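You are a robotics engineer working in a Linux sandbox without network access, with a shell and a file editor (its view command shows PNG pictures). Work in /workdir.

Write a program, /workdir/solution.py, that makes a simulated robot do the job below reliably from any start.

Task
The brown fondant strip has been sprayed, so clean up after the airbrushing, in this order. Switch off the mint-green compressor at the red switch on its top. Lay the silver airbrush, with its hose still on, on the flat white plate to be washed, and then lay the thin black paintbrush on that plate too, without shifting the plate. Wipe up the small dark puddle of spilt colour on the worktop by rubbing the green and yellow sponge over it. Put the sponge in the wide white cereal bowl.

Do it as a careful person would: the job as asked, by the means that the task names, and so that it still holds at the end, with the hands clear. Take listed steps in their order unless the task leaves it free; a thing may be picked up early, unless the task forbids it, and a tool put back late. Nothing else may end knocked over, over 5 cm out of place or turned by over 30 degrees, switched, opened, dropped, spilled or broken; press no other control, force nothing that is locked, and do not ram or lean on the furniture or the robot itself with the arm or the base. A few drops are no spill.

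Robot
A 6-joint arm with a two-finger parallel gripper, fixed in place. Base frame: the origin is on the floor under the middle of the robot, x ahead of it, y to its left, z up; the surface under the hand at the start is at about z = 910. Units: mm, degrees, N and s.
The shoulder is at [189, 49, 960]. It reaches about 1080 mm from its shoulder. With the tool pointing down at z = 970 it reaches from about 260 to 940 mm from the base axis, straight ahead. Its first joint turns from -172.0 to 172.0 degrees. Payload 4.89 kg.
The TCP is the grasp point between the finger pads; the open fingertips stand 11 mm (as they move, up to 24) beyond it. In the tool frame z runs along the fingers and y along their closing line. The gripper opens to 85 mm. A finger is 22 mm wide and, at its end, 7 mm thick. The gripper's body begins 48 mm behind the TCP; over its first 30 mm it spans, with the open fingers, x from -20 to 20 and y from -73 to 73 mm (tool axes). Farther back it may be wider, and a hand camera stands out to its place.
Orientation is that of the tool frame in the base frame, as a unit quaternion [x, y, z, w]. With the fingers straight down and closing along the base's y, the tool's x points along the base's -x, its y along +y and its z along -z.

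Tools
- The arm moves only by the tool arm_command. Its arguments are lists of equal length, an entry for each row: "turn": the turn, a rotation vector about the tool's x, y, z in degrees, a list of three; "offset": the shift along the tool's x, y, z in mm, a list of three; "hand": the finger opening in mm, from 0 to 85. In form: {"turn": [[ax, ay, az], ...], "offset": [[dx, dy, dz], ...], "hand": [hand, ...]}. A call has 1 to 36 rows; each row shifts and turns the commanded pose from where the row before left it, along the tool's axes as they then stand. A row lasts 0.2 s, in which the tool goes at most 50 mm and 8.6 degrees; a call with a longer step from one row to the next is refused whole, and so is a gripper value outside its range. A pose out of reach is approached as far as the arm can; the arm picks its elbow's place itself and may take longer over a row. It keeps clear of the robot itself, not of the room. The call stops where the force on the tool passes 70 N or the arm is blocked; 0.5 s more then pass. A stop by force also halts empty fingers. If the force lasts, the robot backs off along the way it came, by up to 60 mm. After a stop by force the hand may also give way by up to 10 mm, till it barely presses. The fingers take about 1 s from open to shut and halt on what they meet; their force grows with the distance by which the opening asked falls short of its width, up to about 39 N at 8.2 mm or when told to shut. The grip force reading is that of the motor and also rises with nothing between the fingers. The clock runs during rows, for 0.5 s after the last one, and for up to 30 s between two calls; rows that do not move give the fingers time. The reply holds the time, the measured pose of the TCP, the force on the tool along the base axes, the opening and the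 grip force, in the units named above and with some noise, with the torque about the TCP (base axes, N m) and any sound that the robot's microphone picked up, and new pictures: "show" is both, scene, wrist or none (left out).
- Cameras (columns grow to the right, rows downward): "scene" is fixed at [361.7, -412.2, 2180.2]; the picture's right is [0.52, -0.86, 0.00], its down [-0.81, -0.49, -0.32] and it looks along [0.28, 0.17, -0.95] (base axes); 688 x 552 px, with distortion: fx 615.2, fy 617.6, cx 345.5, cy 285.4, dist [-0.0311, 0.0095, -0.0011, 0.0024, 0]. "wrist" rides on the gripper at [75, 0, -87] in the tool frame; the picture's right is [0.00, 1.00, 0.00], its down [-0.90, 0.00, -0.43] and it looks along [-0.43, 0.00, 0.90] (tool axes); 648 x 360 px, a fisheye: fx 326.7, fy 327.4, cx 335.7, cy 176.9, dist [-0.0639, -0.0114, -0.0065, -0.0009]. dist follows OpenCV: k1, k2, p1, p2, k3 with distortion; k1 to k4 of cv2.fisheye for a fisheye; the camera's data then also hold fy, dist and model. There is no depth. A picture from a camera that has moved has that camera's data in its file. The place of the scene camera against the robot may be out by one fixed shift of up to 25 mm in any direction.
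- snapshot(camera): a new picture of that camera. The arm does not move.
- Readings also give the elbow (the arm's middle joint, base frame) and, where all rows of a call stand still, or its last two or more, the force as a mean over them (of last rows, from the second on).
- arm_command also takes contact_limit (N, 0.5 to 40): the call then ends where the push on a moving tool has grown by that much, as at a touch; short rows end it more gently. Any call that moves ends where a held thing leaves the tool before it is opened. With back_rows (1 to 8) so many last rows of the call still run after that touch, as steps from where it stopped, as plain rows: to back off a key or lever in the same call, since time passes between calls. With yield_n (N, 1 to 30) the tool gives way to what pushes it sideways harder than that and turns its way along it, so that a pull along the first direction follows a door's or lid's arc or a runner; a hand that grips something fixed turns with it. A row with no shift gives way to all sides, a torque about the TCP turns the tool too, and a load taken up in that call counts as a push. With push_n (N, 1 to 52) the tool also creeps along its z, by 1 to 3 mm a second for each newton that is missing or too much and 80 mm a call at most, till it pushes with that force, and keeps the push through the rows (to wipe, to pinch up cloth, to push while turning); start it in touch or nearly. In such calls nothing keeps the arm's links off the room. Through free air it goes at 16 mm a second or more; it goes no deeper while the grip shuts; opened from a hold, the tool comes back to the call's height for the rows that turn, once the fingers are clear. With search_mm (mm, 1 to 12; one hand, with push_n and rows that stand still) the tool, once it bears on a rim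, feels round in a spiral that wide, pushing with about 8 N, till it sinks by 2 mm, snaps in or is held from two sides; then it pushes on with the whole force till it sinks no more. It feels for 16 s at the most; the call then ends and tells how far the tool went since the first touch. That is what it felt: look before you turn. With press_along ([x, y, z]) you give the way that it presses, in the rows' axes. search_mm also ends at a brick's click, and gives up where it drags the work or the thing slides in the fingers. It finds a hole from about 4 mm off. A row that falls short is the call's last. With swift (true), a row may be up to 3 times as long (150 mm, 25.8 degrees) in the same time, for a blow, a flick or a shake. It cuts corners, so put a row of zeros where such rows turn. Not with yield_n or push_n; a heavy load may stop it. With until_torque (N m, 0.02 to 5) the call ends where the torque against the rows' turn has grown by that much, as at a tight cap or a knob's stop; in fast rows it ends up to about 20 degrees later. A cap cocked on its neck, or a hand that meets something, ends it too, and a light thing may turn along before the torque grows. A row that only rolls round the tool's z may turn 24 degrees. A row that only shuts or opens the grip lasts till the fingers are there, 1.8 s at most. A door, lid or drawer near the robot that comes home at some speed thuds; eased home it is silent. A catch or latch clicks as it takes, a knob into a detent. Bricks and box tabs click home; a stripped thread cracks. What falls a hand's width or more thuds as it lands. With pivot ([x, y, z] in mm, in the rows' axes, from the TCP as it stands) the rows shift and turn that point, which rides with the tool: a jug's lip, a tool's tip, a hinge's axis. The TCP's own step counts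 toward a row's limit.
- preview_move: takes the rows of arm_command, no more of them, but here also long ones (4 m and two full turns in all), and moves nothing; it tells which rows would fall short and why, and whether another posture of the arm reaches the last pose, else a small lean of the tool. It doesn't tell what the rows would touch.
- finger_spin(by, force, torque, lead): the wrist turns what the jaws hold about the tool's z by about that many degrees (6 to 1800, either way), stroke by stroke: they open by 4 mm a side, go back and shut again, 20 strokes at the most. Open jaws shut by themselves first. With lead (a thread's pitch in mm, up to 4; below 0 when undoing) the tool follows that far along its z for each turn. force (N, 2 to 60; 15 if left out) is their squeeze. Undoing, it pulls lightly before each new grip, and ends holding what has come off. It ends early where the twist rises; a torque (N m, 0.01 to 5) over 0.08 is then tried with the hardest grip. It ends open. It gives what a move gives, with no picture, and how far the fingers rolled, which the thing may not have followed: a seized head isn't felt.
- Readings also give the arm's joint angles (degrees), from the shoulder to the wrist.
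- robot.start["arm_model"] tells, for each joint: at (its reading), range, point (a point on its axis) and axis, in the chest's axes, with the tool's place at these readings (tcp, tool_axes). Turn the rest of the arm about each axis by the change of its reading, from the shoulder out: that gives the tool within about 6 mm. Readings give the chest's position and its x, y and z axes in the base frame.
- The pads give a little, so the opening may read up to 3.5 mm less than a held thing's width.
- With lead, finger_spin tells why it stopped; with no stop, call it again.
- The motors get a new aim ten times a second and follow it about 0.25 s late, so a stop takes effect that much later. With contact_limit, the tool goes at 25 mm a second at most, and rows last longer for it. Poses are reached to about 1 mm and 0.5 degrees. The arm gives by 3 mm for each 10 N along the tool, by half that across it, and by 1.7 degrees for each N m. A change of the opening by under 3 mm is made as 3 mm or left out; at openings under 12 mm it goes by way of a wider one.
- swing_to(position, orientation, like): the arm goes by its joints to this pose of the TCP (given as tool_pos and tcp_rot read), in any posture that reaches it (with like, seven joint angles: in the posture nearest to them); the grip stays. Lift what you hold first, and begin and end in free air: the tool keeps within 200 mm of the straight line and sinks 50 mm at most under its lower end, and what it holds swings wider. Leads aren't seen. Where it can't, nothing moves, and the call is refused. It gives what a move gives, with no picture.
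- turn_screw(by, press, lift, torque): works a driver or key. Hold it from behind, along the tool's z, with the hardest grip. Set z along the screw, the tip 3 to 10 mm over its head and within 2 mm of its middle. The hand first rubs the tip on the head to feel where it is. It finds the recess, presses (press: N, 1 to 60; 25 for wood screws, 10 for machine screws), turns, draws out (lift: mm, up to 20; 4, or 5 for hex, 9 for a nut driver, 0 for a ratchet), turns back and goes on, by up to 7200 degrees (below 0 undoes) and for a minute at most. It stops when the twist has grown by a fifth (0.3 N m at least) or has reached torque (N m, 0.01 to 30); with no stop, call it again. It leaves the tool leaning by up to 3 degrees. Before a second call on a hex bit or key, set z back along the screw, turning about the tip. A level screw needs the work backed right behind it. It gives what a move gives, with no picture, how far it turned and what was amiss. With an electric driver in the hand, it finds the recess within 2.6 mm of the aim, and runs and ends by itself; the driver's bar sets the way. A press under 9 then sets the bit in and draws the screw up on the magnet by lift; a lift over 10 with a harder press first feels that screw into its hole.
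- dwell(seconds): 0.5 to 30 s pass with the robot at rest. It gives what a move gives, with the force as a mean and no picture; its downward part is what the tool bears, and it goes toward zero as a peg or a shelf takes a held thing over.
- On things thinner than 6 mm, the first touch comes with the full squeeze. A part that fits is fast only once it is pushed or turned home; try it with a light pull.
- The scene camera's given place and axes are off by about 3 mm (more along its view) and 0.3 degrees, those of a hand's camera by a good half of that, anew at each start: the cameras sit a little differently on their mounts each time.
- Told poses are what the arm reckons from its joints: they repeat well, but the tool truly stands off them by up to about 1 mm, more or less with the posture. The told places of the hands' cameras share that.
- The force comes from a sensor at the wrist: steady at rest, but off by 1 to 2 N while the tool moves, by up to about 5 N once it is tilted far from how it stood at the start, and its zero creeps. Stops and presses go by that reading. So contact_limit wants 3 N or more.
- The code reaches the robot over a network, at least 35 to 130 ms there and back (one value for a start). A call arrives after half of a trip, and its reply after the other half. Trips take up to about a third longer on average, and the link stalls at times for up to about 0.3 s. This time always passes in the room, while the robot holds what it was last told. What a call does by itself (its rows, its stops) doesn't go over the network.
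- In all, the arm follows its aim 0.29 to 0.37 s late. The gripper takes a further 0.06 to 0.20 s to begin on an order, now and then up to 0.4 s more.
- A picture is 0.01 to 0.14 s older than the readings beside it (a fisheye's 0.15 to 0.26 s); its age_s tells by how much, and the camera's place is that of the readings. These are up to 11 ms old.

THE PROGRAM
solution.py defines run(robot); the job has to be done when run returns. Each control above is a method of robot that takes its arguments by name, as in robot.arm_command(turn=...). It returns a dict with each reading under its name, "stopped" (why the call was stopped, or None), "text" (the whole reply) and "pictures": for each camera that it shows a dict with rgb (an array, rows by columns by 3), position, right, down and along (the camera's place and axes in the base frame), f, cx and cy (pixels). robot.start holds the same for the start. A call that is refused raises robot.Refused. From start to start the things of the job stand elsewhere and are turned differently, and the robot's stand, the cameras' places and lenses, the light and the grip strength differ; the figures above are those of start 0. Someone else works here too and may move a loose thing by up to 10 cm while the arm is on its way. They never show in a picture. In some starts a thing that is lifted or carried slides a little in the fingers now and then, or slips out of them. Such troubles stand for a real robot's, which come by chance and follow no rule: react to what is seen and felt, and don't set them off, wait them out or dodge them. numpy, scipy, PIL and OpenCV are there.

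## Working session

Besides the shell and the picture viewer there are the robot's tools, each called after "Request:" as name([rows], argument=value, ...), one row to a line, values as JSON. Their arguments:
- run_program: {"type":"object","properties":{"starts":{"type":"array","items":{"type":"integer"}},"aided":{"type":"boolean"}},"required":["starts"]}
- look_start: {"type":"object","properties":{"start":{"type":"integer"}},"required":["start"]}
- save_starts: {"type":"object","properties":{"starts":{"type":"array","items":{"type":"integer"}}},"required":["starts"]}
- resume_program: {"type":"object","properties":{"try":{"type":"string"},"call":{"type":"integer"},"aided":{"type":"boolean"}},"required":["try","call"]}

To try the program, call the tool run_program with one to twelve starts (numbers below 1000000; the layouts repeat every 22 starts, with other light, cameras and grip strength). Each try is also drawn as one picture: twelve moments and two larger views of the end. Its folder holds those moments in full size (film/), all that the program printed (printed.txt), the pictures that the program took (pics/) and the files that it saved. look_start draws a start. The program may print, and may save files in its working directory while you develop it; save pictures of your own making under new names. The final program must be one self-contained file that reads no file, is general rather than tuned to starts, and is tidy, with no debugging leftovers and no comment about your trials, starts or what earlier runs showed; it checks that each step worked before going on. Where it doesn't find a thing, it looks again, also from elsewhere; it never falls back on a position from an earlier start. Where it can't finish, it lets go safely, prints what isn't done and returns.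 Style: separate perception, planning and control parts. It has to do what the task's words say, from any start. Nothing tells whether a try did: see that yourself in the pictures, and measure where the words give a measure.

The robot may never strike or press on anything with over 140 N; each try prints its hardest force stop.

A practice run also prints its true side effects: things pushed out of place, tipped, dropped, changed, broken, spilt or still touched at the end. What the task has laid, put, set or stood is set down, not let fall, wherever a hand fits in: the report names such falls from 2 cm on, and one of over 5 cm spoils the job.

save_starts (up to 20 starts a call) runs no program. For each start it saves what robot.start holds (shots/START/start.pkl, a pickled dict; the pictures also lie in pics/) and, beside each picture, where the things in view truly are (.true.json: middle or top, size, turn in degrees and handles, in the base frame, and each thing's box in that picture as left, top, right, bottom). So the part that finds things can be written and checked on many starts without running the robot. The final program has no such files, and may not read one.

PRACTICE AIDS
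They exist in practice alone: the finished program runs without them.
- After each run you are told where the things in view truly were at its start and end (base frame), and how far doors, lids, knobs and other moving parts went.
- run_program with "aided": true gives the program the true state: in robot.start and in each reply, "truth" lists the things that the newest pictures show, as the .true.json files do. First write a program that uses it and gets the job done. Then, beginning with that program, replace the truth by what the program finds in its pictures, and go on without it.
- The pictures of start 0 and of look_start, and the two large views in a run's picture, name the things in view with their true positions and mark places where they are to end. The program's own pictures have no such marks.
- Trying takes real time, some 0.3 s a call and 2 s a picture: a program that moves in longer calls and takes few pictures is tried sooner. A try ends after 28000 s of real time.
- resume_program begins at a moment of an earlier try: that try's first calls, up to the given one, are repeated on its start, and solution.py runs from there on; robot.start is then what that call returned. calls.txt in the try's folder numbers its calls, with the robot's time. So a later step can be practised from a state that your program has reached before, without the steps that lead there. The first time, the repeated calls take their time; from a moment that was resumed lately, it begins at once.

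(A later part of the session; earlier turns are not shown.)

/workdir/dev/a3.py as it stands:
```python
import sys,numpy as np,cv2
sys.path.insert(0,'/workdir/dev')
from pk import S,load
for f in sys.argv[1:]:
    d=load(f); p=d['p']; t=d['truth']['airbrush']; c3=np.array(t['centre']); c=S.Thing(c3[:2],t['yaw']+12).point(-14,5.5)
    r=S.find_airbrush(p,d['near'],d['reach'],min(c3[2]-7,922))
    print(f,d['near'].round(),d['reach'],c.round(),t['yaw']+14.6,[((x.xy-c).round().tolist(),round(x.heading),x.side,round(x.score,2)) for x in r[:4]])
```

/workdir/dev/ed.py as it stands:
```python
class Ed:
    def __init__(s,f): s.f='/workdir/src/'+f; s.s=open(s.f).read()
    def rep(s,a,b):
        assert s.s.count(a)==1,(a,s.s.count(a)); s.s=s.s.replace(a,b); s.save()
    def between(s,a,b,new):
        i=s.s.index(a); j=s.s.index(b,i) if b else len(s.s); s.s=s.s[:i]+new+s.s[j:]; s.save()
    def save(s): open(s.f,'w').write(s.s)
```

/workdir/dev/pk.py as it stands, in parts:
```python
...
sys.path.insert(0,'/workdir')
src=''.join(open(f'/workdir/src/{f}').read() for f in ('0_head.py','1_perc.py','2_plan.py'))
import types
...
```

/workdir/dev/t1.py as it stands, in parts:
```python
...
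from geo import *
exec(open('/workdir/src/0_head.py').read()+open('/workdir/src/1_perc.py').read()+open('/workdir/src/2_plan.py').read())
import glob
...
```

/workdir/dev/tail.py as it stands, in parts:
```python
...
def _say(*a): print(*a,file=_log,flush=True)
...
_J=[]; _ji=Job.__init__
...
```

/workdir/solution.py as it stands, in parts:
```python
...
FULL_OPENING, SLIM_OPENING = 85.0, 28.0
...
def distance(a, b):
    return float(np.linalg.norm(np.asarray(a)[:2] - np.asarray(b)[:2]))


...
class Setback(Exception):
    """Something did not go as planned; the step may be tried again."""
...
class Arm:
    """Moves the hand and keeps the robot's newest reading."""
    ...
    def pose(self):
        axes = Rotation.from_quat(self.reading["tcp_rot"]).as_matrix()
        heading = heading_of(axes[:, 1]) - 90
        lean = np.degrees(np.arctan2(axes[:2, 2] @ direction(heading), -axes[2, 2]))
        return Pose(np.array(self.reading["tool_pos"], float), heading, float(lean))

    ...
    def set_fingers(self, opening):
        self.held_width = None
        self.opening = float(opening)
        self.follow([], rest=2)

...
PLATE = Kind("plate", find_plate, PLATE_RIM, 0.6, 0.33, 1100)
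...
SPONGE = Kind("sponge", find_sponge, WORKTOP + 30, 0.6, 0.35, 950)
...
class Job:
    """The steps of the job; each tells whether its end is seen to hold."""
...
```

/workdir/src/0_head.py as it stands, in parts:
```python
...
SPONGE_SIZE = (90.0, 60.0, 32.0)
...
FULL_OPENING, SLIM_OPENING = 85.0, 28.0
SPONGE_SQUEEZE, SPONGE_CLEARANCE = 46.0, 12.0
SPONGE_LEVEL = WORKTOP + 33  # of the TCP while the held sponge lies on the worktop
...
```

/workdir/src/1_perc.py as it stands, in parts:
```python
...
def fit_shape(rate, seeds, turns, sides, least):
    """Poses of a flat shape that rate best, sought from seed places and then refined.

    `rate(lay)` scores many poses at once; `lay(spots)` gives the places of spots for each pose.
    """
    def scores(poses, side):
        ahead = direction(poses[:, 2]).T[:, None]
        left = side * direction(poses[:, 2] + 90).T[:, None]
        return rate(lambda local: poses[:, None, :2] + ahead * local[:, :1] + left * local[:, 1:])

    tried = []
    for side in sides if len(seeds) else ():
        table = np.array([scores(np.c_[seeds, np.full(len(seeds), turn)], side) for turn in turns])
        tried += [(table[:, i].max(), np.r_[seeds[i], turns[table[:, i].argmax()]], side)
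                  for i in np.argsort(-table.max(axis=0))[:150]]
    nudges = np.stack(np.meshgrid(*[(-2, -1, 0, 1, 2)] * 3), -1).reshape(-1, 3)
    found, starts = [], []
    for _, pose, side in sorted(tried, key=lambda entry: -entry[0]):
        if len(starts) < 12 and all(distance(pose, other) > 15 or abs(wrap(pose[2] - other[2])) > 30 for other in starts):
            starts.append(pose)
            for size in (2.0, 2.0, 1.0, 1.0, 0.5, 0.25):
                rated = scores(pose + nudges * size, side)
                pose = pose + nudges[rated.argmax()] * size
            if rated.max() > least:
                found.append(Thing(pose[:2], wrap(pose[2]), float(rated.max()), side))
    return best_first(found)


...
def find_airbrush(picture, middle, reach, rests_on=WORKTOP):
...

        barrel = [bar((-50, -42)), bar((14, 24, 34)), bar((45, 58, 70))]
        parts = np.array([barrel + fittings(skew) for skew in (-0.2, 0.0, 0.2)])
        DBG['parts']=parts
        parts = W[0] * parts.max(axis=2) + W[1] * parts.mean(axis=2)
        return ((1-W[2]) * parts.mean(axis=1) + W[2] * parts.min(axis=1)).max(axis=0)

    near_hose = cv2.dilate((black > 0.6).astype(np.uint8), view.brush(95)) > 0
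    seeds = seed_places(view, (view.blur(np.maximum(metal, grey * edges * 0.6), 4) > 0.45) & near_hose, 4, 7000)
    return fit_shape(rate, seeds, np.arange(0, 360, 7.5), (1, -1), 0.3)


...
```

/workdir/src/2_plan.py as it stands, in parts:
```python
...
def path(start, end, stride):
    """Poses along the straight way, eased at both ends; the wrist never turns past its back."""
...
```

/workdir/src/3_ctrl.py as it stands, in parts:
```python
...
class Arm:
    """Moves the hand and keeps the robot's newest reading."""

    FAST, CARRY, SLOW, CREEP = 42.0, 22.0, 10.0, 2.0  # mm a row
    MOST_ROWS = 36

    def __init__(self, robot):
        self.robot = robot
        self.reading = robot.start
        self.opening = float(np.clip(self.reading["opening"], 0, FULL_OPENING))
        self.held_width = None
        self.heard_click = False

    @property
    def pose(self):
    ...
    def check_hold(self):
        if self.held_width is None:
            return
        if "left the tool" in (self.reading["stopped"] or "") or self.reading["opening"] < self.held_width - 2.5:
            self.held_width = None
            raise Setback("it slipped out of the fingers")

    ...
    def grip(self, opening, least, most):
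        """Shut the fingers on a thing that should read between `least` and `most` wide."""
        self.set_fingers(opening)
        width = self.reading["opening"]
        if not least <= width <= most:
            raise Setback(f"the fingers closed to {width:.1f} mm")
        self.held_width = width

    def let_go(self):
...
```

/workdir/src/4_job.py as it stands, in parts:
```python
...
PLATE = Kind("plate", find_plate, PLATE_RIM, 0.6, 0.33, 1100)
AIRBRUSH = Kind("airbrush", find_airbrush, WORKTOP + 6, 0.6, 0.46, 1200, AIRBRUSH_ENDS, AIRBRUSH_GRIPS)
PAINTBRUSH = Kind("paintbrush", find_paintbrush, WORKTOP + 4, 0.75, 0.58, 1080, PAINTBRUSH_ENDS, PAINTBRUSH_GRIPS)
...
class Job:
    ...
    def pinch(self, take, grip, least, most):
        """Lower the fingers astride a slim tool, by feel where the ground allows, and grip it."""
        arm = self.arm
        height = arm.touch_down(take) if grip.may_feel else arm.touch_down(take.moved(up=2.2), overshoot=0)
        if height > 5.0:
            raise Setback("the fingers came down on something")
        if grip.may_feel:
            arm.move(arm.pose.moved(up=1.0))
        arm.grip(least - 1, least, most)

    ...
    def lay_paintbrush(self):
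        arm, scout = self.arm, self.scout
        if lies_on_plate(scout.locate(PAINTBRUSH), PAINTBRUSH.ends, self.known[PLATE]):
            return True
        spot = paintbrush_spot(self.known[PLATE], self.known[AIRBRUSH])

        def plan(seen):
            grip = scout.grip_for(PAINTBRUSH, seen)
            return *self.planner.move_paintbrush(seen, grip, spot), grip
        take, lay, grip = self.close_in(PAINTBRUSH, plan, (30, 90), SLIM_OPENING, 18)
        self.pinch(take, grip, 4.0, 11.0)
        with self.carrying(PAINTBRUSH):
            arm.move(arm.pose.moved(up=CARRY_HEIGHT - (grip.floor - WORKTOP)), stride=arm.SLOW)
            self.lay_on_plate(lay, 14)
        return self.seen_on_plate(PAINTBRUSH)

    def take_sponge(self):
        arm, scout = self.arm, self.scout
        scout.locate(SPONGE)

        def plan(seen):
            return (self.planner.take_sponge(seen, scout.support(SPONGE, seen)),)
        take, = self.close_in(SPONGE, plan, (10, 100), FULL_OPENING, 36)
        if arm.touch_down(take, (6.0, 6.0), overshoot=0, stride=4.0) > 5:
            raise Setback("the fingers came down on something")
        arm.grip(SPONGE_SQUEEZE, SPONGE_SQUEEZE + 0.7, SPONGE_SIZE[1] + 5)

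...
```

```bash
cd /workdir; python3 - <<'E'
import sys; sys.path.insert(0,'dev')
from ed import Ed
e=Ed('1_perc.py')
e.rep('''        tried += [(table[:, i].max(), np.r_[seeds[i], turns[table[:, i].argmax()]], side)
                  for i in np.argsort(-table.max(axis=0))[:150]]
''','''        best = np.unravel_index(np.argsort(-table, axis=None)[:400], table.shape)
        tried += [(table[i, j], np.r_[seeds[j], turns[i]], side) for i, j in zip(*best)]
''')
e=Ed('4_job.py')
e.rep('0.6, 0.46, 1200','0.58, 0.46, 1200')
E
python3 dev/a3.py runs/011_start8/f0{48,73}.pkl;  python3 dev/pk.py view/a.png 2 1 runs/011_start8/f0{48,73}.pkl
```

```text
runs/011_start8/f048.pkl [ 793. -430.] 170.0 [ 784. -449.] -33.4 [([-19.0, 1.0], 160, -1, 0.44), ([18.0, -4.0], -144, 1, 0.4), ([-154.0, -85.0], -84, -1, 0.34), ([-9.0, 3.0], 64, -1, 0.33)]
runs/011_start8/f073.pkl [ 774. -349.] 170.0 [ 784. -449.] -33.4 [([-19.0, 2.0], 158, -1, 0.36), ([-204.0, -61.0], -108, -1, 0.33), ([17.0, 310.0], -96, -1, 0.31)]
```

View /workdir/view/a.png

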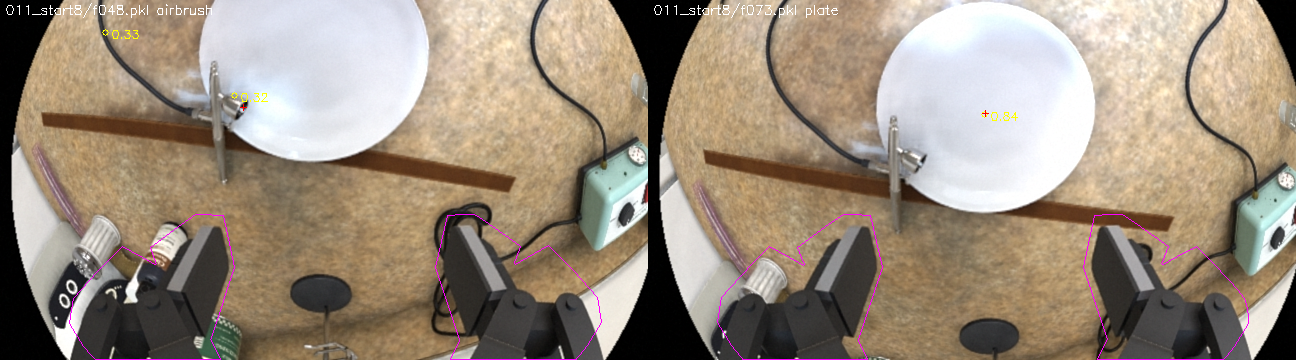

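```bash
cd /workdir; sed -i 's/grey \* edges \* 0.6/grey * edges * 0.8/' src/1_perc.py; time python3 dev/ev.py airbrush 5 '011*' '007*'; cat >> dev/tail.py <<'E'
# ---- fault injection: FAULTS = {kind name: [fractions of the carry at which the fingers open]}
FAULTS = {}
try: FAULTS = __FAULTS__
except NameError: pass
_carry=[None]; _cy=Job.carrying
@contextmanager
def _c(self,kind):
    _carry[0]=kind
    try:
        with _cy(self,kind): yield
    finally: _carry[0]=None
Job.carrying=_c
_mv=Arm.move
def _m(self,*goals,stride=Arm.FAST,show=None):
    k=_carry[0]; todo=FAULTS.get(k.name) if k else None
    if todo and self.held_width and distance(self.pose.position,goals[-1].position)>70:
        f=todo.pop(0)
        if f is not None:
            ps=[p for a,b in zip((self.pose,)+goals,goals) for p in path(a,b,4)]
            if f<0: f=np.random.default_rng().uniform(0.1,0.95)
            if f>2:
                pl=_J[0].known[PLATE].xy; f+=np.random.default_rng().uniform(-25,25); i=int(np.argmin([abs(distance(p.position,pl)-f) for p in ps]))
            else: i=int(f*(len(ps)-1))
            _mv(self,ps[i],stride=stride); _say('   FAULT',k.name,round(f,2),self.reading['tool_pos'])
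            self.set_fingers(FULL_OPENING if k is SPONGE else 22); self.set_fingers(self.opening if k is SPONGE else 4); raise Setback('injected drop')
    return _mv(self,*goals,stride=stride,show=show)
Arm.move=_m
_cg=choose_grip
def choose_grip(*a):
    r=_cg(*a); _say('   grip',r,np.round(a[3],2)[:7]); return r
E
cat > dev/make.sh <<'E'
#!/bin/sh
# make.sh [final | faults-dict]
cd /workdir; cat src/[0-4]_*.py > solution.py
if [ "$1" != final ]; then [ -n "$1" ] && echo "__FAULTS__ = $1" >> solution.py; cat dev/tail.py >> solution.py; fi
python3 -m py_compile solution.py && wc -l solution.py
E
sh dev/make.sh
```

```text
136 true pct [0.5  0.53 0.65 0.68 0.83] false max [0.42 0.45 0.51] err mean/sd [3.3 2.4 0. ] [2.7 2.5 1.5]
011_start8/f076.pkl 0.50 0.43 [ 7.  -1.5  4.4] 930.0 1198
011_start8/f048.pkl 0.52 0.44 [ 7.6 -1.4  3.7] 930.0 1198
011_start8/f062.pkl 0.52 0.44 [ 7.4 -1.5  3.7] 930.0 1198
011_start8/f034.pkl 0.51 0.43 [ 7.2 -1.4  4.2] 930.0 1198
007_start5/f021.pkl 0.60 0.51 [  4.9 -10.4  -1.6] 926.0 1081
1440 solution.py
real	1m7.200s
user	2m11.109s
sys	0m1.567s
```

Request:
run_program(starts=[5,8,9], aided=true)

```text
start 5: the program ran to its end; ended at 191 s after 58 calls; force stops 0; side effects: none; picture: runs/013_start5/film.png
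truly, at the start (base frame, mm): compressor switch middle [1051.0, 44.0, 996.0], turned to 24.0 degrees (shut 0.0, open 24.0); airbrush middle [841.0, -572.0, 916.0], turned -81.0 degrees; side plate middle [803.0, -283.0, 920.0], turned 162.0 degrees; fine paintbrush middle [427.0, -588.0, 914.0], turned 27.0 degrees; sponge middle [390.0, -140.0, 926.0]; small bowl top [521.0, 164.0, 918.0], turned -82.0 degrees; cereal bowl middle [521.0, 164.0, 944.0], turned -82.0 degrees
truly, at the end (base frame, mm): compressor switch middle [1051.0, 44.0, 996.0], turned to -0.0 degrees (shut 0.0, open 24.0); airbrush middle [793.0, -317.0, 927.0], turned -25.0 degrees; side plate middle [802.0, -283.0, 920.0], turned 161.0 degrees; fine paintbrush middle [806.0, -263.0, 927.0], turned 170.0 degrees; sponge middle [522.0, 165.0, 950.0]; small bowl top [521.0, 164.0, 918.0], turned -82.0 degrees; cereal bowl middle [521.0, 164.0, 944.0], turned -82.0 degrees; striped cake middle [745.0, 220.0, 991.0], turned -90.0 degrees
truly, parts that move: compressor switch turns from 0 (shut) to 24 (open) degrees: 24 at the start, -0 to 24 on the way, -0 at the end; pressure dial turns from 0 (shut) to 180 (open) degrees: 90 at the start, 90 to 90 on the way, 90 at the end; red colour flip lid turns from 0 (shut) to 165 (open) degrees: -0 at the start, -0 to -0 on the way, -0 at the end; blue colour flip lid turns from 0 (shut) to 165 (open) degrees: -0 at the start, -0 to -0 on the way, -0 at the end; airbrush trigger slides from 0 (shut) to 4 (open) mm: -0 at the start, -0 to -0 on the way, -0 at the end; brown colour flip lid turns from 0 (shut) to 165 (open) degrees: 104 at the start, 104 to 104 on the way, 104 at the end; stock cupboard drawer slides from 0 (shut) to 475 (open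) mm: 0 at the start, 0 to 0 on the way, 0 at the end; case lid turns from 0 (shut) to 115 (open) degrees: -0 at the start, -0 to -0 on the way, -0 at the end
All done.

start 8: the program ran to its end; ended at 226 s after 72 calls; force stops 0; side effects: none; picture: runs/013_start8/film.png
truly, at the start (base frame, mm): compressor switch middle [1051.0, 44.0, 996.0], turned to 24.0 degrees (shut 0.0, open 24.0); airbrush middle [841.0, -572.0, 916.0], turned -81.0 degrees; side plate middle [774.0, -349.0, 920.0], turned 178.0 degrees; fine paintbrush middle [412.0, -552.0, 914.0], turned -27.0 degrees; sponge middle [460.0, -111.0, 926.0]; small bowl top [488.0, 117.0, 918.0], turned -60.0 degrees
truly, at the end (base frame, mm): compressor switch middle [1051.0, 44.0, 996.0], turned to -0.0 degrees (shut 0.0, open 24.0); airbrush middle [769.0, -384.0, 927.0], turned -22.0 degrees; side plate middle [774.0, -349.0, 920.0], turned 178.0 degrees; fine paintbrush middle [777.0, -329.0, 927.0], turned -7.0 degrees; sponge middle [488.0, 118.0, 950.0]; cereal bowl middle [488.0, 117.0, 944.0], turned -61.0 degrees; striped cake middle [745.0, 220.0, 991.0], turned -90.0 degrees
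truly, parts that move: compressor switch turns from 0 (shut) to 24 (open) degrees: 24 at the start, -0 to 24 on the way, -0 at the end; pressure dial turns from 0 (shut) to 180 (open) degrees: 90 at the start, 90 to 90 on the way, 90 at the end; red colour flip lid turns from 0 (shut) to 165 (open) degrees: -0 at the start, -0 to -0 on the way, -0 at the end; blue colour flip lid turns from 0 (shut) to 165 (open) degrees: -0 at the start, -0 to -0 on the way, -0 at the end; brown colour flip lid turns from 0 (shut) to 165 (open) degrees: 104 at the start, 104 to 104 on the way, 104 at the end; airbrush trigger slides from 0 (shut) to 4 (open) mm: -0 at the start, -0 to -0 on the way, -0 at the end; stock cupboard drawer slides from 0 (shut) to 475 (open) mm: 0 at the start, 0 to 0 on the way, 0 at the end; case lid turns from 0 (shut) to 115 (open) degrees: -0 at the start, -0 to -0 on the way, -0 at the end
lay_airbrush: it slipped out of the fingers
wipe: the fingers closed to 45.2 mm
All done.

start 9: the program ran to its end; ended at 170 s after 56 calls; force stops 0; side effects: none; picture: runs/013_start9/film.png
truly, at the start (base frame, mm): compressor switch middle [1051.0, 44.0, 996.0], turned to 24.0 degrees (shut 0.0, open 24.0); airbrush middle [841.0, -572.0, 916.0], turned -81.0 degrees; side plate middle [782.0, -329.0, 920.0], turned -6.0 degrees; fine paintbrush middle [449.0, -558.0, 914.0], turned -159.0 degrees; sponge middle [435.0, -144.0, 926.0]; small bowl top [455.0, 48.0, 918.0], turned 135.0 degrees; cereal bowl middle [455.0, 48.0, 944.0], turned 135.0 degrees
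truly, at the end (base frame, mm): compressor switch middle [1051.0, 44.0, 996.0], turned to -0.0 degrees (shut 0.0, open 24.0); airbrush middle [772.0, -364.0, 926.0], turned -22.0 degrees; side plate middle [782.0, -329.0, 920.0], turned -6.0 degrees; fine paintbrush middle [784.0, -309.0, 927.0], turned 172.0 degrees; sponge middle [455.0, 47.0, 950.0]; small bowl top [455.0, 48.0, 918.0], turned 135.0 degrees; cereal bowl middle [455.0, 48.0, 944.0], turned 135.0 degrees; striped cake middle [745.0, 220.0, 991.0], turned -90.0 degrees
truly, parts that move: compressor switch turns from 0 (shut) to 24 (open) degrees: 24 at the start, -0 to 24 on the way, -0 at the end; pressure dial turns from 0 (shut) to 180 (open) degrees: 90 at the start, 90 to 90 on the way, 90 at the end; red colour flip lid turns from 0 (shut) to 165 (open) degrees: -0 at the start, -0 to -0 on the way, -0 at the end; blue colour flip lid turns from 0 (shut) to 165 (open) degrees: -0 at the start, -0 to -0 on the way, -0 at the end; brown colour flip lid turns from 0 (shut) to 165 (open) degrees: 104 at the start, 104 to 104 on the way, 104 at the end; airbrush trigger slides from 0 (shut) to 4 (open) mm: -0 at the start, -0 to -0 on the way, -0 at the end; stock cupboard drawer slides from 0 (shut) to 475 (open) mm: 0 at the start, 0 to 0 on the way, 0 at the end; case lid turns from 0 (shut) to 115 (open) degrees: -0 at the start, -0 to -0 on the way, -0 at the end
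All done.
```

```bash
cd /workdir; for s in 5 9; do echo == $s; grep -E "grip Grip|touch|TRUTH|cmd  .*open (1[01]|[89])\.|contact_limit" runs/013_start$s/log.txt | cut -c1-150 | head -32; done; echo == 8;  sed -n '14,200p' runs/013_start8/log.txt | cut -c1-170
```

```text
== 5
17.2 cmd {'contact_limit': 4.5} [1041.0, 43.1, 1024.3] lean 28 F [-0.6, -1.4, 0.9] open 0.0 34.5 ['heard: click', 'stopped in row 12: the force on the
   grip Grip(along=23, floor=np.float64(910.0), may_feel=np.True_) [0.   0.   0.   0.02 0.06 0.07]
   grip Grip(along=23, floor=np.float64(910.0), may_feel=np.True_) [0.01 0.01 0.   0.03 0.09 0.11]
42.3 cmd {'contact_limit': 4.5} [854.3, -578.7, 935.7] lean 26 F [1.4, -1.3, 0.9] open 28.5 0.0 ['stopped in row 16: the force on the tool changed b']
   touch 0.1
45.7 cmd  [854.6, -578.9, 937.1] lean 26 F [0.9, -1.7, 0.2] open 10.4 25.1 
   TRUTH 48.5 airbrush [ 822. -542.  961.] -81.0 87 tcp [834.9, -548.5, 981.6]
   TRUTH 52.4 airbrush [ 793. -318.  959.] -25.0 88 tcp [805.2, -311.2, 981.4]
   TRUTH 56.3 airbrush [ 793. -317.  944.] -26.0 88 tcp [805.8, -310.2, 967.5]
56.3 cmd {'contact_limit': 4.0} [805.8, -310.2, 967.5] lean 26 F [-1.0, -1.5, -0.5] open 10.4 25.6 ['stopped in row 11: the force on the tool changed 
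   TRUTH 60.4 airbrush [ 793. -317.  925.] -25.0 89 tcp [805.5, -310.3, 945.3]
60.4 cmd {'contact_limit': 8.0} [805.5, -310.3, 945.3] lean 26 F [-0.8, -1.0, 1.2] open 10.4 25.3 ['stopped in row 18: the force on the tool changed b
   touch -0.0
   grip Grip(along=0, floor=np.float64(910.0), may_feel=np.True_) [0. 0. 0. 0. 0. 0. 0.]
   grip Grip(along=0, floor=np.float64(910.0), may_feel=np.True_) [0. 0. 0. 0. 0. 0. 0.]
86.7 cmd {'contact_limit': 4.5} [427.3, -590.7, 933.5] lean 0 F [-0.2, -1.1, 0.3] open 28.5 0.2 ['stopped in row 13: the force on the tool changed b']
   touch 0.4
89.6 cmd  [427.3, -590.7, 934.3] lean 0 F [0.2, -1.1, -0.2] open 8.8 34.0 
   TRUTH 92.0 fine paintbrush [ 428. -590.  959.] 26.0 1 tcp [426.9, -590.9, 979.1]
   TRUTH 98.9 fine paintbrush [ 805. -261.  957.] 170.0 1 tcp [805.3, -261.2, 977.5]
   TRUTH 104.6 fine paintbrush [ 806. -263.  927.] 170.0 1 tcp [806.6, -262.9, 947.1]
104.6 cmd {'contact_limit': 4.0} [806.6, -262.9, 947.1] lean 0 F [0.4, -1.1, 0.4] open 8.8 34.2 ['stopped in row 20: the force on the tool changed b']
   touch 4.1
142.9 cmd {'contact_limit': 6.0} [390.6, -142.2, 943.1] lean 0 F [0.1, -0.6, 0.4] open 85.1 0.1 
   touch 0.1
   TRUTH 148.1 sponge [ 458. -249.  930.] None None tcp [457.8, -251.3, 953.7]
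   TRUTH 150.3 sponge [ 458. -249.  926.] None None tcp [458.4, -251.2, 946.8]
150.3 cmd {'contact_limit': 3.5} [458.4, -251.2, 946.8] lean 0 F [-0.2, -0.6, 2.1] open 47.7 5.8 ['stopped in row 8: the force on the tool changed by'
   touch -0.2
   TRUTH 162.5 sponge [ 609. -269.  998.] None None tcp [608.0, -270.9, 1020.3]
   TRUTH 169.6 sponge [520. 167. 996.] None None tcp [519.8, 164.4, 1018.9]
   TRUTH 170.7 sponge [522. 165. 998.] None None tcp [521.2, 162.7, 1021.0]
== 9
18.4 cmd {'contact_limit': 4.5} [1037.8, 43.3, 1024.0] lean 28 F [0.7, -0.3, 0.1] open 0.0 27.5 ['heard: click', 'stopped in row 13: the force on the 
   grip Grip(along=23, floor=np.float64(910.0), may_feel=np.True_) [0.   0.   0.   0.04 0.09 0.1 ]
   grip Grip(along=23, floor=np.float64(910.0), may_feel=np.True_) [0.   0.   0.01 0.08 0.12 0.13]
43.0 cmd {'contact_limit': 4.5} [853.1, -580.2, 936.2] lean 26 F [1.1, -1.0, 0.7] open 28.1 0.1 ['stopped in row 16: the force on the tool changed b']
   touch 0.6
46.2 cmd  [853.5, -580.1, 937.1] lean 26 F [1.3, -0.8, -0.5] open 10.6 20.6 
   TRUTH 48.9 airbrush [ 821. -543.  961.] -81.0 87 tcp [834.3, -550.7, 982.1]
   TRUTH 52.7 airbrush [ 770. -365.  961.] -23.0 90 tcp [782.4, -357.5, 981.2]
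   TRUTH 58.5 airbrush [ 772. -364.  925.] -22.0 89 tcp [784.4, -356.6, 948.0]
58.5 cmd {'contact_limit': 4.0} [784.4, -356.6, 948.0] lean 26 F [0.2, -1.2, 0.1] open 10.6 20.5 ['stopped in row 20: the force on the tool changed b'
   touch 2.7
   grip Grip(along=0, floor=np.float64(910.0), may_feel=np.True_) [0. 0. 0. 0. 0. 0. 0.]
   grip Grip(along=0, floor=np.float64(910.0), may_feel=np.True_) [0. 0. 0. 0. 0. 0. 0.]
83.4 cmd {'contact_limit': 4.5} [450.8, -559.4, 933.8] lean 0 F [-0.3, -0.5, 0.4] open 28.4 0.1 ['stopped in row 14: the force on the tool changed b']
   touch 0.7
86.7 cmd  [450.9, -559.5, 934.7] lean 0 F [-0.8, -0.6, -0.5] open 8.9 27.8 
   TRUTH 89.0 fine paintbrush [ 450. -560.  959.] -158.0 1 tcp [450.6, -559.3, 979.7]
   TRUTH 94.5 fine paintbrush [ 781. -309.  956.] 172.0 0 tcp [782.6, -309.9, 977.3]
   TRUTH 95.6 fine paintbrush [ 784. -309.  958.] 172.0 1 tcp [784.8, -309.5, 979.1]
   TRUTH 100.0 fine paintbrush [ 784. -309.  927.] 172.0 0 tcp [784.9, -309.7, 948.8]
100.0 cmd {'contact_limit': 4.0} [784.9, -309.7, 948.8] lean 0 F [0.1, 0.0, 1.3] open 8.9 28.3 ['stopped in row 19: the force on the tool changed b']
   touch 5.8
128.8 cmd {'contact_limit': 6.0} [434.9, -145.8, 943.4] lean 0 F [0.4, -0.1, 0.2] open 84.8 0.0 
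   touch 0.4
   TRUTH 134.0 sponge [ 463. -253.  931.] None None tcp [462.8, -253.2, 953.2]
   TRUTH 136.1 sponge [ 463. -254.  927.] None None tcp [462.6, -254.4, 947.5]
136.1 cmd {'contact_limit': 3.5} [462.6, -254.4, 947.5] lean 0 F [-0.2, -0.2, 1.1] open 47.5 5.4 ['stopped in row 8: the force on the tool changed by'
   touch 0.5
   TRUTH 144.0 sponge [ 463. -257.  926.] None None tcp [462.7, -255.1, 940.6]
   TRUTH 148.3 sponge [ 480. -104.  998.] None None tcp [479.9, -104.2, 1020.8]
   TRUTH 152.4 sponge [455.  46. 998.] None None tcp [454.6, 46.3, 1020.5]
   TRUTH 160.7 sponge [455.  47. 945.] None None tcp [454.8, 47.2, 963.2]
== 8
27.9 #9 find plate W  [([774, -349], 0, 0.97)] err 0.1 -0.0 0.0
30.8 #10 find airbrush W {'rests_on': 910.0} [([846, -560], -66, 0.73), ([845, -557], -154, 0.38), ([874, -606], 125, 0.37)] err 4.2 3.2 -0.1
   grip Grip(along=23, floor=np.float64(910.0), may_feel=np.True_) [0.   0.   0.   0.03 0.06 0.07]
34.6 #11 find airbrush W {'rests_on': 910.0} [([846, -558], -66, 0.82), ([846, -558], -66, 0.82), ([840, -549], 116, 0.43)] err 2.9 3.5 -0.1
   grip Grip(along=23, floor=np.float64(910.0), may_feel=np.True_) [0.   0.   0.   0.02 0.1  0.13]
38.9 #12 find airbrush W {'rests_on': 910.0} [([847, -559], -65, 0.77), ([847, -558], -65, 0.76), ([849, -564], 116, 0.41)] err 4.4 4.7 1.4
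43.2 cmd {'contact_limit': 4.5} [853.1, -576.0, 936.9] lean 26 F [0.2, -0.4, 1.1] open 28.0 0.0 ['stopped in row 16: the force on the tool changed b']
   touch 1.3
46.2 cmd  [853.3, -576.1, 938.1] lean 26 F [0.1, -0.2, -0.1] open 10.4 17.5 
   TRUTH 47.8 airbrush [ 838. -569.  916.] -80.0 87 tcp [841.9, -560.3, 961.5]
47.8 cmd  [841.9, -560.3, 961.5] lean 26 F [0.2, 0.5, -0.1] open 6.8 0.1 ['stopped in row 6: the held thing left the tool; th']
PRINT lay_airbrush: it slipped out of the fingers
49.3 cmd  [841.7, -560.2, 961.3] lean 26 F [0.1, -0.5, 0.4] open 27.6 0.1 
54.5 #13 find plate W  [([773, -349], 0, 0.89)] err -0.5 0.2 0.0
57.1 #14 find airbrush W {'rests_on': 910.0} [([842, -556], -66, 0.75), ([832, -559], -52, 0.39), ([842, -555], -154, 0.38)] err 3.4 3.2 -0.8
   grip Grip(along=23, floor=np.float64(910.0), may_feel=np.True_) [0.   0.   0.   0.   0.03 0.07]
60.7 #15 find airbrush W {'rests_on': 910.0} [([842, -555], -66, 0.82), ([842, -555], -66, 0.82), ([836, -546], 116, 0.4)] err 2.3 3.1 -0.6
   grip Grip(along=23, floor=np.float64(910.0), may_feel=np.True_) [0.   0.   0.   0.   0.02 0.09]
65.0 #16 find airbrush W {'rests_on': 910.0} [([842, -555], -65, 0.77), ([842, -555], -65, 0.77), ([844, -560], 117, 0.45)] err 2.7 3.8 0.2
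69.3 cmd {'contact_limit': 4.5} [848.7, -572.4, 937.0] lean 24 F [0.4, -0.2, 1.4] open 28.0 0.6 ['stopped in row 16: the force on the tool changed b']
   touch 1.4
72.5 cmd  [848.8, -572.5, 938.3] lean 24 F [0.5, -0.6, 3.1] open 10.4 18.5 
   TRUTH 75.2 airbrush [ 818. -540.  961.] -81.0 87 tcp [829.7, -543.1, 982.7]
   TRUTH 79.2 airbrush [ 768. -386.  960.] -21.0 89 tcp [777.3, -376.4, 981.2]
79.2 #17 find plate W  [([774, -348], 0, 0.5)] err 0.5 0.8 0.0
   TRUTH 84.8 airbrush [ 769. -384.  926.] -22.0 89 tcp [778.1, -375.4, 948.9]
84.8 cmd {'contact_limit': 4.0} [778.1, -375.4, 948.9] lean 24 F [-0.6, 0.9, 0.2] open 10.4 17.1 ['stopped in row 20: the force on the tool changed b']
   touch 3.6
86.3 cmd  [778.2, -375.4, 948.9] lean 24 F [-0.3, 0.8, -0.4] open 24.0 0.1 
93.2 #18 find plate W  [([773, -349], 0, 0.89)] err -0.5 -0.0 0.0
93.2 #19 find airbrush W {'rests_on': 921.8887671232877} [([759, -374], -7, 0.71), ([758, -374], -6, 0.69), ([758, -374], -95, 0.39)] err 3.0 2.8 0.7
98.2 #20 find paintbrush W {'rests_on': 910.0} [([412, -552], -28, 1.0), ([400, -547], 152, 0.98), ([412, -551], -28, 0.98)] err 0.0 0.3 -1.0
   grip Grip(along=0, floor=np.float64(910.0), may_feel=np.True_) [0. 0. 0. 0. 0. 0. 0.]
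101.2 #21 find paintbrush W {'rests_on': 910.0} [([413, -552], -27, 1.0), ([414, -552], -28, 0.98), ([414, -552], -28, 0.76)] err 1.0 0.7 0.2
   grip Grip(along=0, floor=np.float64(910.0), may_feel=np.True_) [0. 0. 0. 0. 0. 0. 0.]
105.0 #22 find paintbrush W {'rests_on': 910.0} [([409, -549], 153, 1.0), ([412, -552], -28, 0.98), ([412, -552], -26, 0.97)] err 3.7 -1.2 0.0
108.3 cmd {'contact_limit': 4.5} [413.1, -551.9, 934.0] lean 0 F [0.6, 0.4, 1.4] open 27.6 0.0 ['stopped in row 13: the force on the tool changed b']
   touch 0.9
115.4 cmd  [413.4, -551.9, 935.2] lean 0 F [0.1, 0.2, 1.1] open 8.8 13.2 
   TRUTH 117.7 fine paintbrush [ 413. -552.  959.] -27.0 1 tcp [414.0, -551.7, 979.8]
   TRUTH 123.4 fine paintbrush [ 774. -329.  955.] -7.0 1 tcp [775.6, -328.7, 976.6]
123.4 #23 find plate W  [([775, -349], 0, 0.44), ([652, -405], 0, 0.25)] err 1.2 -0.1 0.0
   TRUTH 124.5 fine paintbrush [ 776. -329.  958.] -7.0 0 tcp [777.8, -328.4, 979.4]
   TRUTH 129.2 fine paintbrush [ 777. -329.  927.] -7.0 1 tcp [777.7, -328.3, 948.0]
129.2 cmd {'contact_limit': 4.0} [777.7, -328.3, 948.0] lean 0 F [0.1, 0.2, 1.1] open 8.8 13.7 ['stopped in row 20: the force on the tool changed b']
   touch 5.0
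130.7 cmd  [777.7, -328.3, 948.0] lean 0 F [0.1, 0.3, 0.7] open 24.0 0.0 
137.0 #24 find plate W  [([774, -349], 0, 0.88)] err -0.0 0.0 0.0
137.0 #25 find paintbrush W {'rests_on': 925.027397260274} [([777, -329], -6, 1.03), ([776, -329], -7, 1.03), ([776, -329], -7, 1.03)] err -0.3 -0.2 0.5
140.9 #26 find puddle W  [([458, -250], 99, 0.8)] 
145.1 #27 find bowl W  [([487, 116], 0, 1.0)] err -0.6 -0.9 0.0
148.0 #28 find sponge W {'rests_on': 910.0} [([459, -112], 88, 0.9), ([459, -112], 88, 0.45)] err -0.9 0.7 0.0
151.8 #29 find sponge W {'rests_on': 910.0} [([460, -110], 88, 0.87), ([460, -110], 88, 0.44)] err 1.2 0.5 0.0
155.1 #30 find sponge W {'rests_on': 910.0} [([460, -110], 88, 0.85), ([460, -110], 88, 0.42)] err 1.3 0.3 0.0
158.2 cmd {'contact_limit': 6.0} [459.7, -110.0, 942.0] lean 0 F [-0.5, 0.2, 0.2] open 85.2 0.0 
   touch -1.0
159.9 cmd  [460.0, -110.2, 944.5] lean 0 F [-0.1, 0.3, 4.5] open 45.2 7.0 
PRINT wipe: the fingers closed to 45.2 mm
162.1 cmd  [460.3, -110.3, 944.7] lean 0 F [0.0, 0.6, 0.1] open 85.2 0.1 
167.9 #31 find sponge W {'rests_on': 910.0} [([460, -112], 88, 0.89), ([460, -112], 88, 0.45)] err -0.9 0.7 0.0
171.6 #32 find sponge W {'rests_on': 910.0} [([460, -110], 88, 0.87), ([460, -110], 88, 0.43)] err 1.0 0.7 0.0
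174.8 #33 find sponge W {'rests_on': 910.0} [([460, -110], 88, 0.83), ([460, -110], 88, 0.42)] err 0.6 0.7 0.0
177.7 cmd {'contact_limit': 6.0} [460.4, -109.6, 943.3] lean 0 F [0.2, 0.6, 0.7] open 85.2 0.1 
   touch 0.3
180.4 cmd  [460.2, -110.1, 944.6] lean 0 F [0.1, 0.4, 4.6] open 48.0 6.3 
   TRUTH 184.0 sponge [ 458. -251.  929.] None None tcp [457.9, -249.6, 953.2]
185.9 cmd {'contact_limit': 3.5} [457.9, -249.9, 947.8] lean 0 F [-0.1, 0.3, 2.2] open 47.6 4.8 ['stopped in row 7: the force on the tool changed by']
   touch 0.8
193.8 cmd {'push_n': 7} [457.9, -250.9, 941.0] lean 0 F [-4.2, 0.1, 7.4] open 47.2 7.4 
   TRUTH 198.2 sponge [ 608. -257.  998.] None None tcp [607.9, -255.6, 1021.2]
198.2 #34 find puddle W {'least_area': 120} [] 
   TRUTH 204.6 sponge [487. 114. 997.] None None tcp [486.6, 115.1, 1020.3]
204.6 #35 find bowl W  [([487, 119], 0, 0.61)] err -0.7 2.1 0.0
   TRUTH 205.8 sponge [487. 118. 998.] None None tcp [487.0, 119.7, 1021.7]
   TRUTH 213.2 sponge [488. 118. 944.] None None tcp [487.9, 119.5, 961.7]
213.2 cmd {'contact_limit': 4.0} [487.9, 119.5, 961.7] lean 0 F [-0.7, -0.2, 3.1] open 47.6 5.5 ['stopped in row 34: the force on the tool changed b']
   touch -1.3
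   TRUTH 215.1 sponge [488. 118. 950.] None None tcp [486.9, 119.8, 960.8]
215.1 cmd  [486.9, 119.8, 960.8] lean 0 F [-0.3, 0.3, 0.0] open 85.2 0.1 
223.7 #36 find bowl W  [([488, 116], 0, 1.0)] err -0.5 -0.9 0.0
223.7 #37 find sponge W {'rests_on': 934.0} [([488, 117], 87, 0.88), ([488, 117], 87, 0.44)] err -1.3 0.2 0.0
PRINT All done.
```

```bash
cd /workdir; python3 - <<'E'
import sys; sys.path.insert(0,'dev')
from ed import Ed
e=Ed('0_head.py')
e.rep('''SPONGE_SQUEEZE, SPONGE_CLEARANCE''','''FULL_SQUEEZE = 8.2  # the grip is at its strongest when asked to be this much under a thing's width
PINCH_FORCE = 27.0  # a round rod rolls between pads that squeeze it much harder
SPONGE_SQUEEZE, SPONGE_CLEARANCE''')
e=Ed('3_ctrl.py')
e.rep('''        if "left the tool" in (self.reading["stopped"] or "") or self.reading["opening"] < self.held_width - 2.5:
''','''        if ("left the tool" in (self.reading["stopped"] or "") or self.reading["opening"] < self.held_width - 4
                or self.reading["gripper_force"] < self.LOOSE):
''')
e.rep('''    MOST_ROWS = 36
''','''    MOST_ROWS = 36
    LOOSE = 1.8  # grip force under which nothing is held
''')
e.rep('''        if not least <= width <= most:
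            raise Setback(f"the fingers closed to {width:.1f} mm")
        self.held_width = width
''','''        if not least <= width <= most or self.reading["gripper_force"] < self.LOOSE:
            raise Setback(f"the fingers closed to {width:.1f} mm without a hold")
        self.held_width = width

    def grip_rod(self, least, most):
        """Grip a slim, rigid thing; a strong hand takes it again with less than its full force."""
        self.grip(0, least, most)
        share = PINCH_FORCE / self.reading["gripper_force"]
        opening = self.held_width + 0.8 - FULL_SQUEEZE * share
        if share < 0.88 and opening > 3.5:
            self.grip(opening, least, most)
''')
e=Ed('4_job.py')
e.rep('arm.grip(least - 1, least, most)','arm.grip_rod(least, most)')
e.rep('self.pinch(take, grip, 4.0, 11.0)','self.pinch(take, grip, 5.0, 11.0)')
e.rep('arm.grip(SPONGE_SQUEEZE, SPONGE_SQUEEZE + 0.7, SPONGE_SIZE[1] + 5)','arm.grip(SPONGE_SQUEEZE, SPONGE_SQUEEZE - 4, SPONGE_SIZE[1] + 5)')
E
sh dev/make.sh "{'airbrush':[105],'paintbrush':[100],'sponge':[-1]}"
```

```text
1453 solution.py
```

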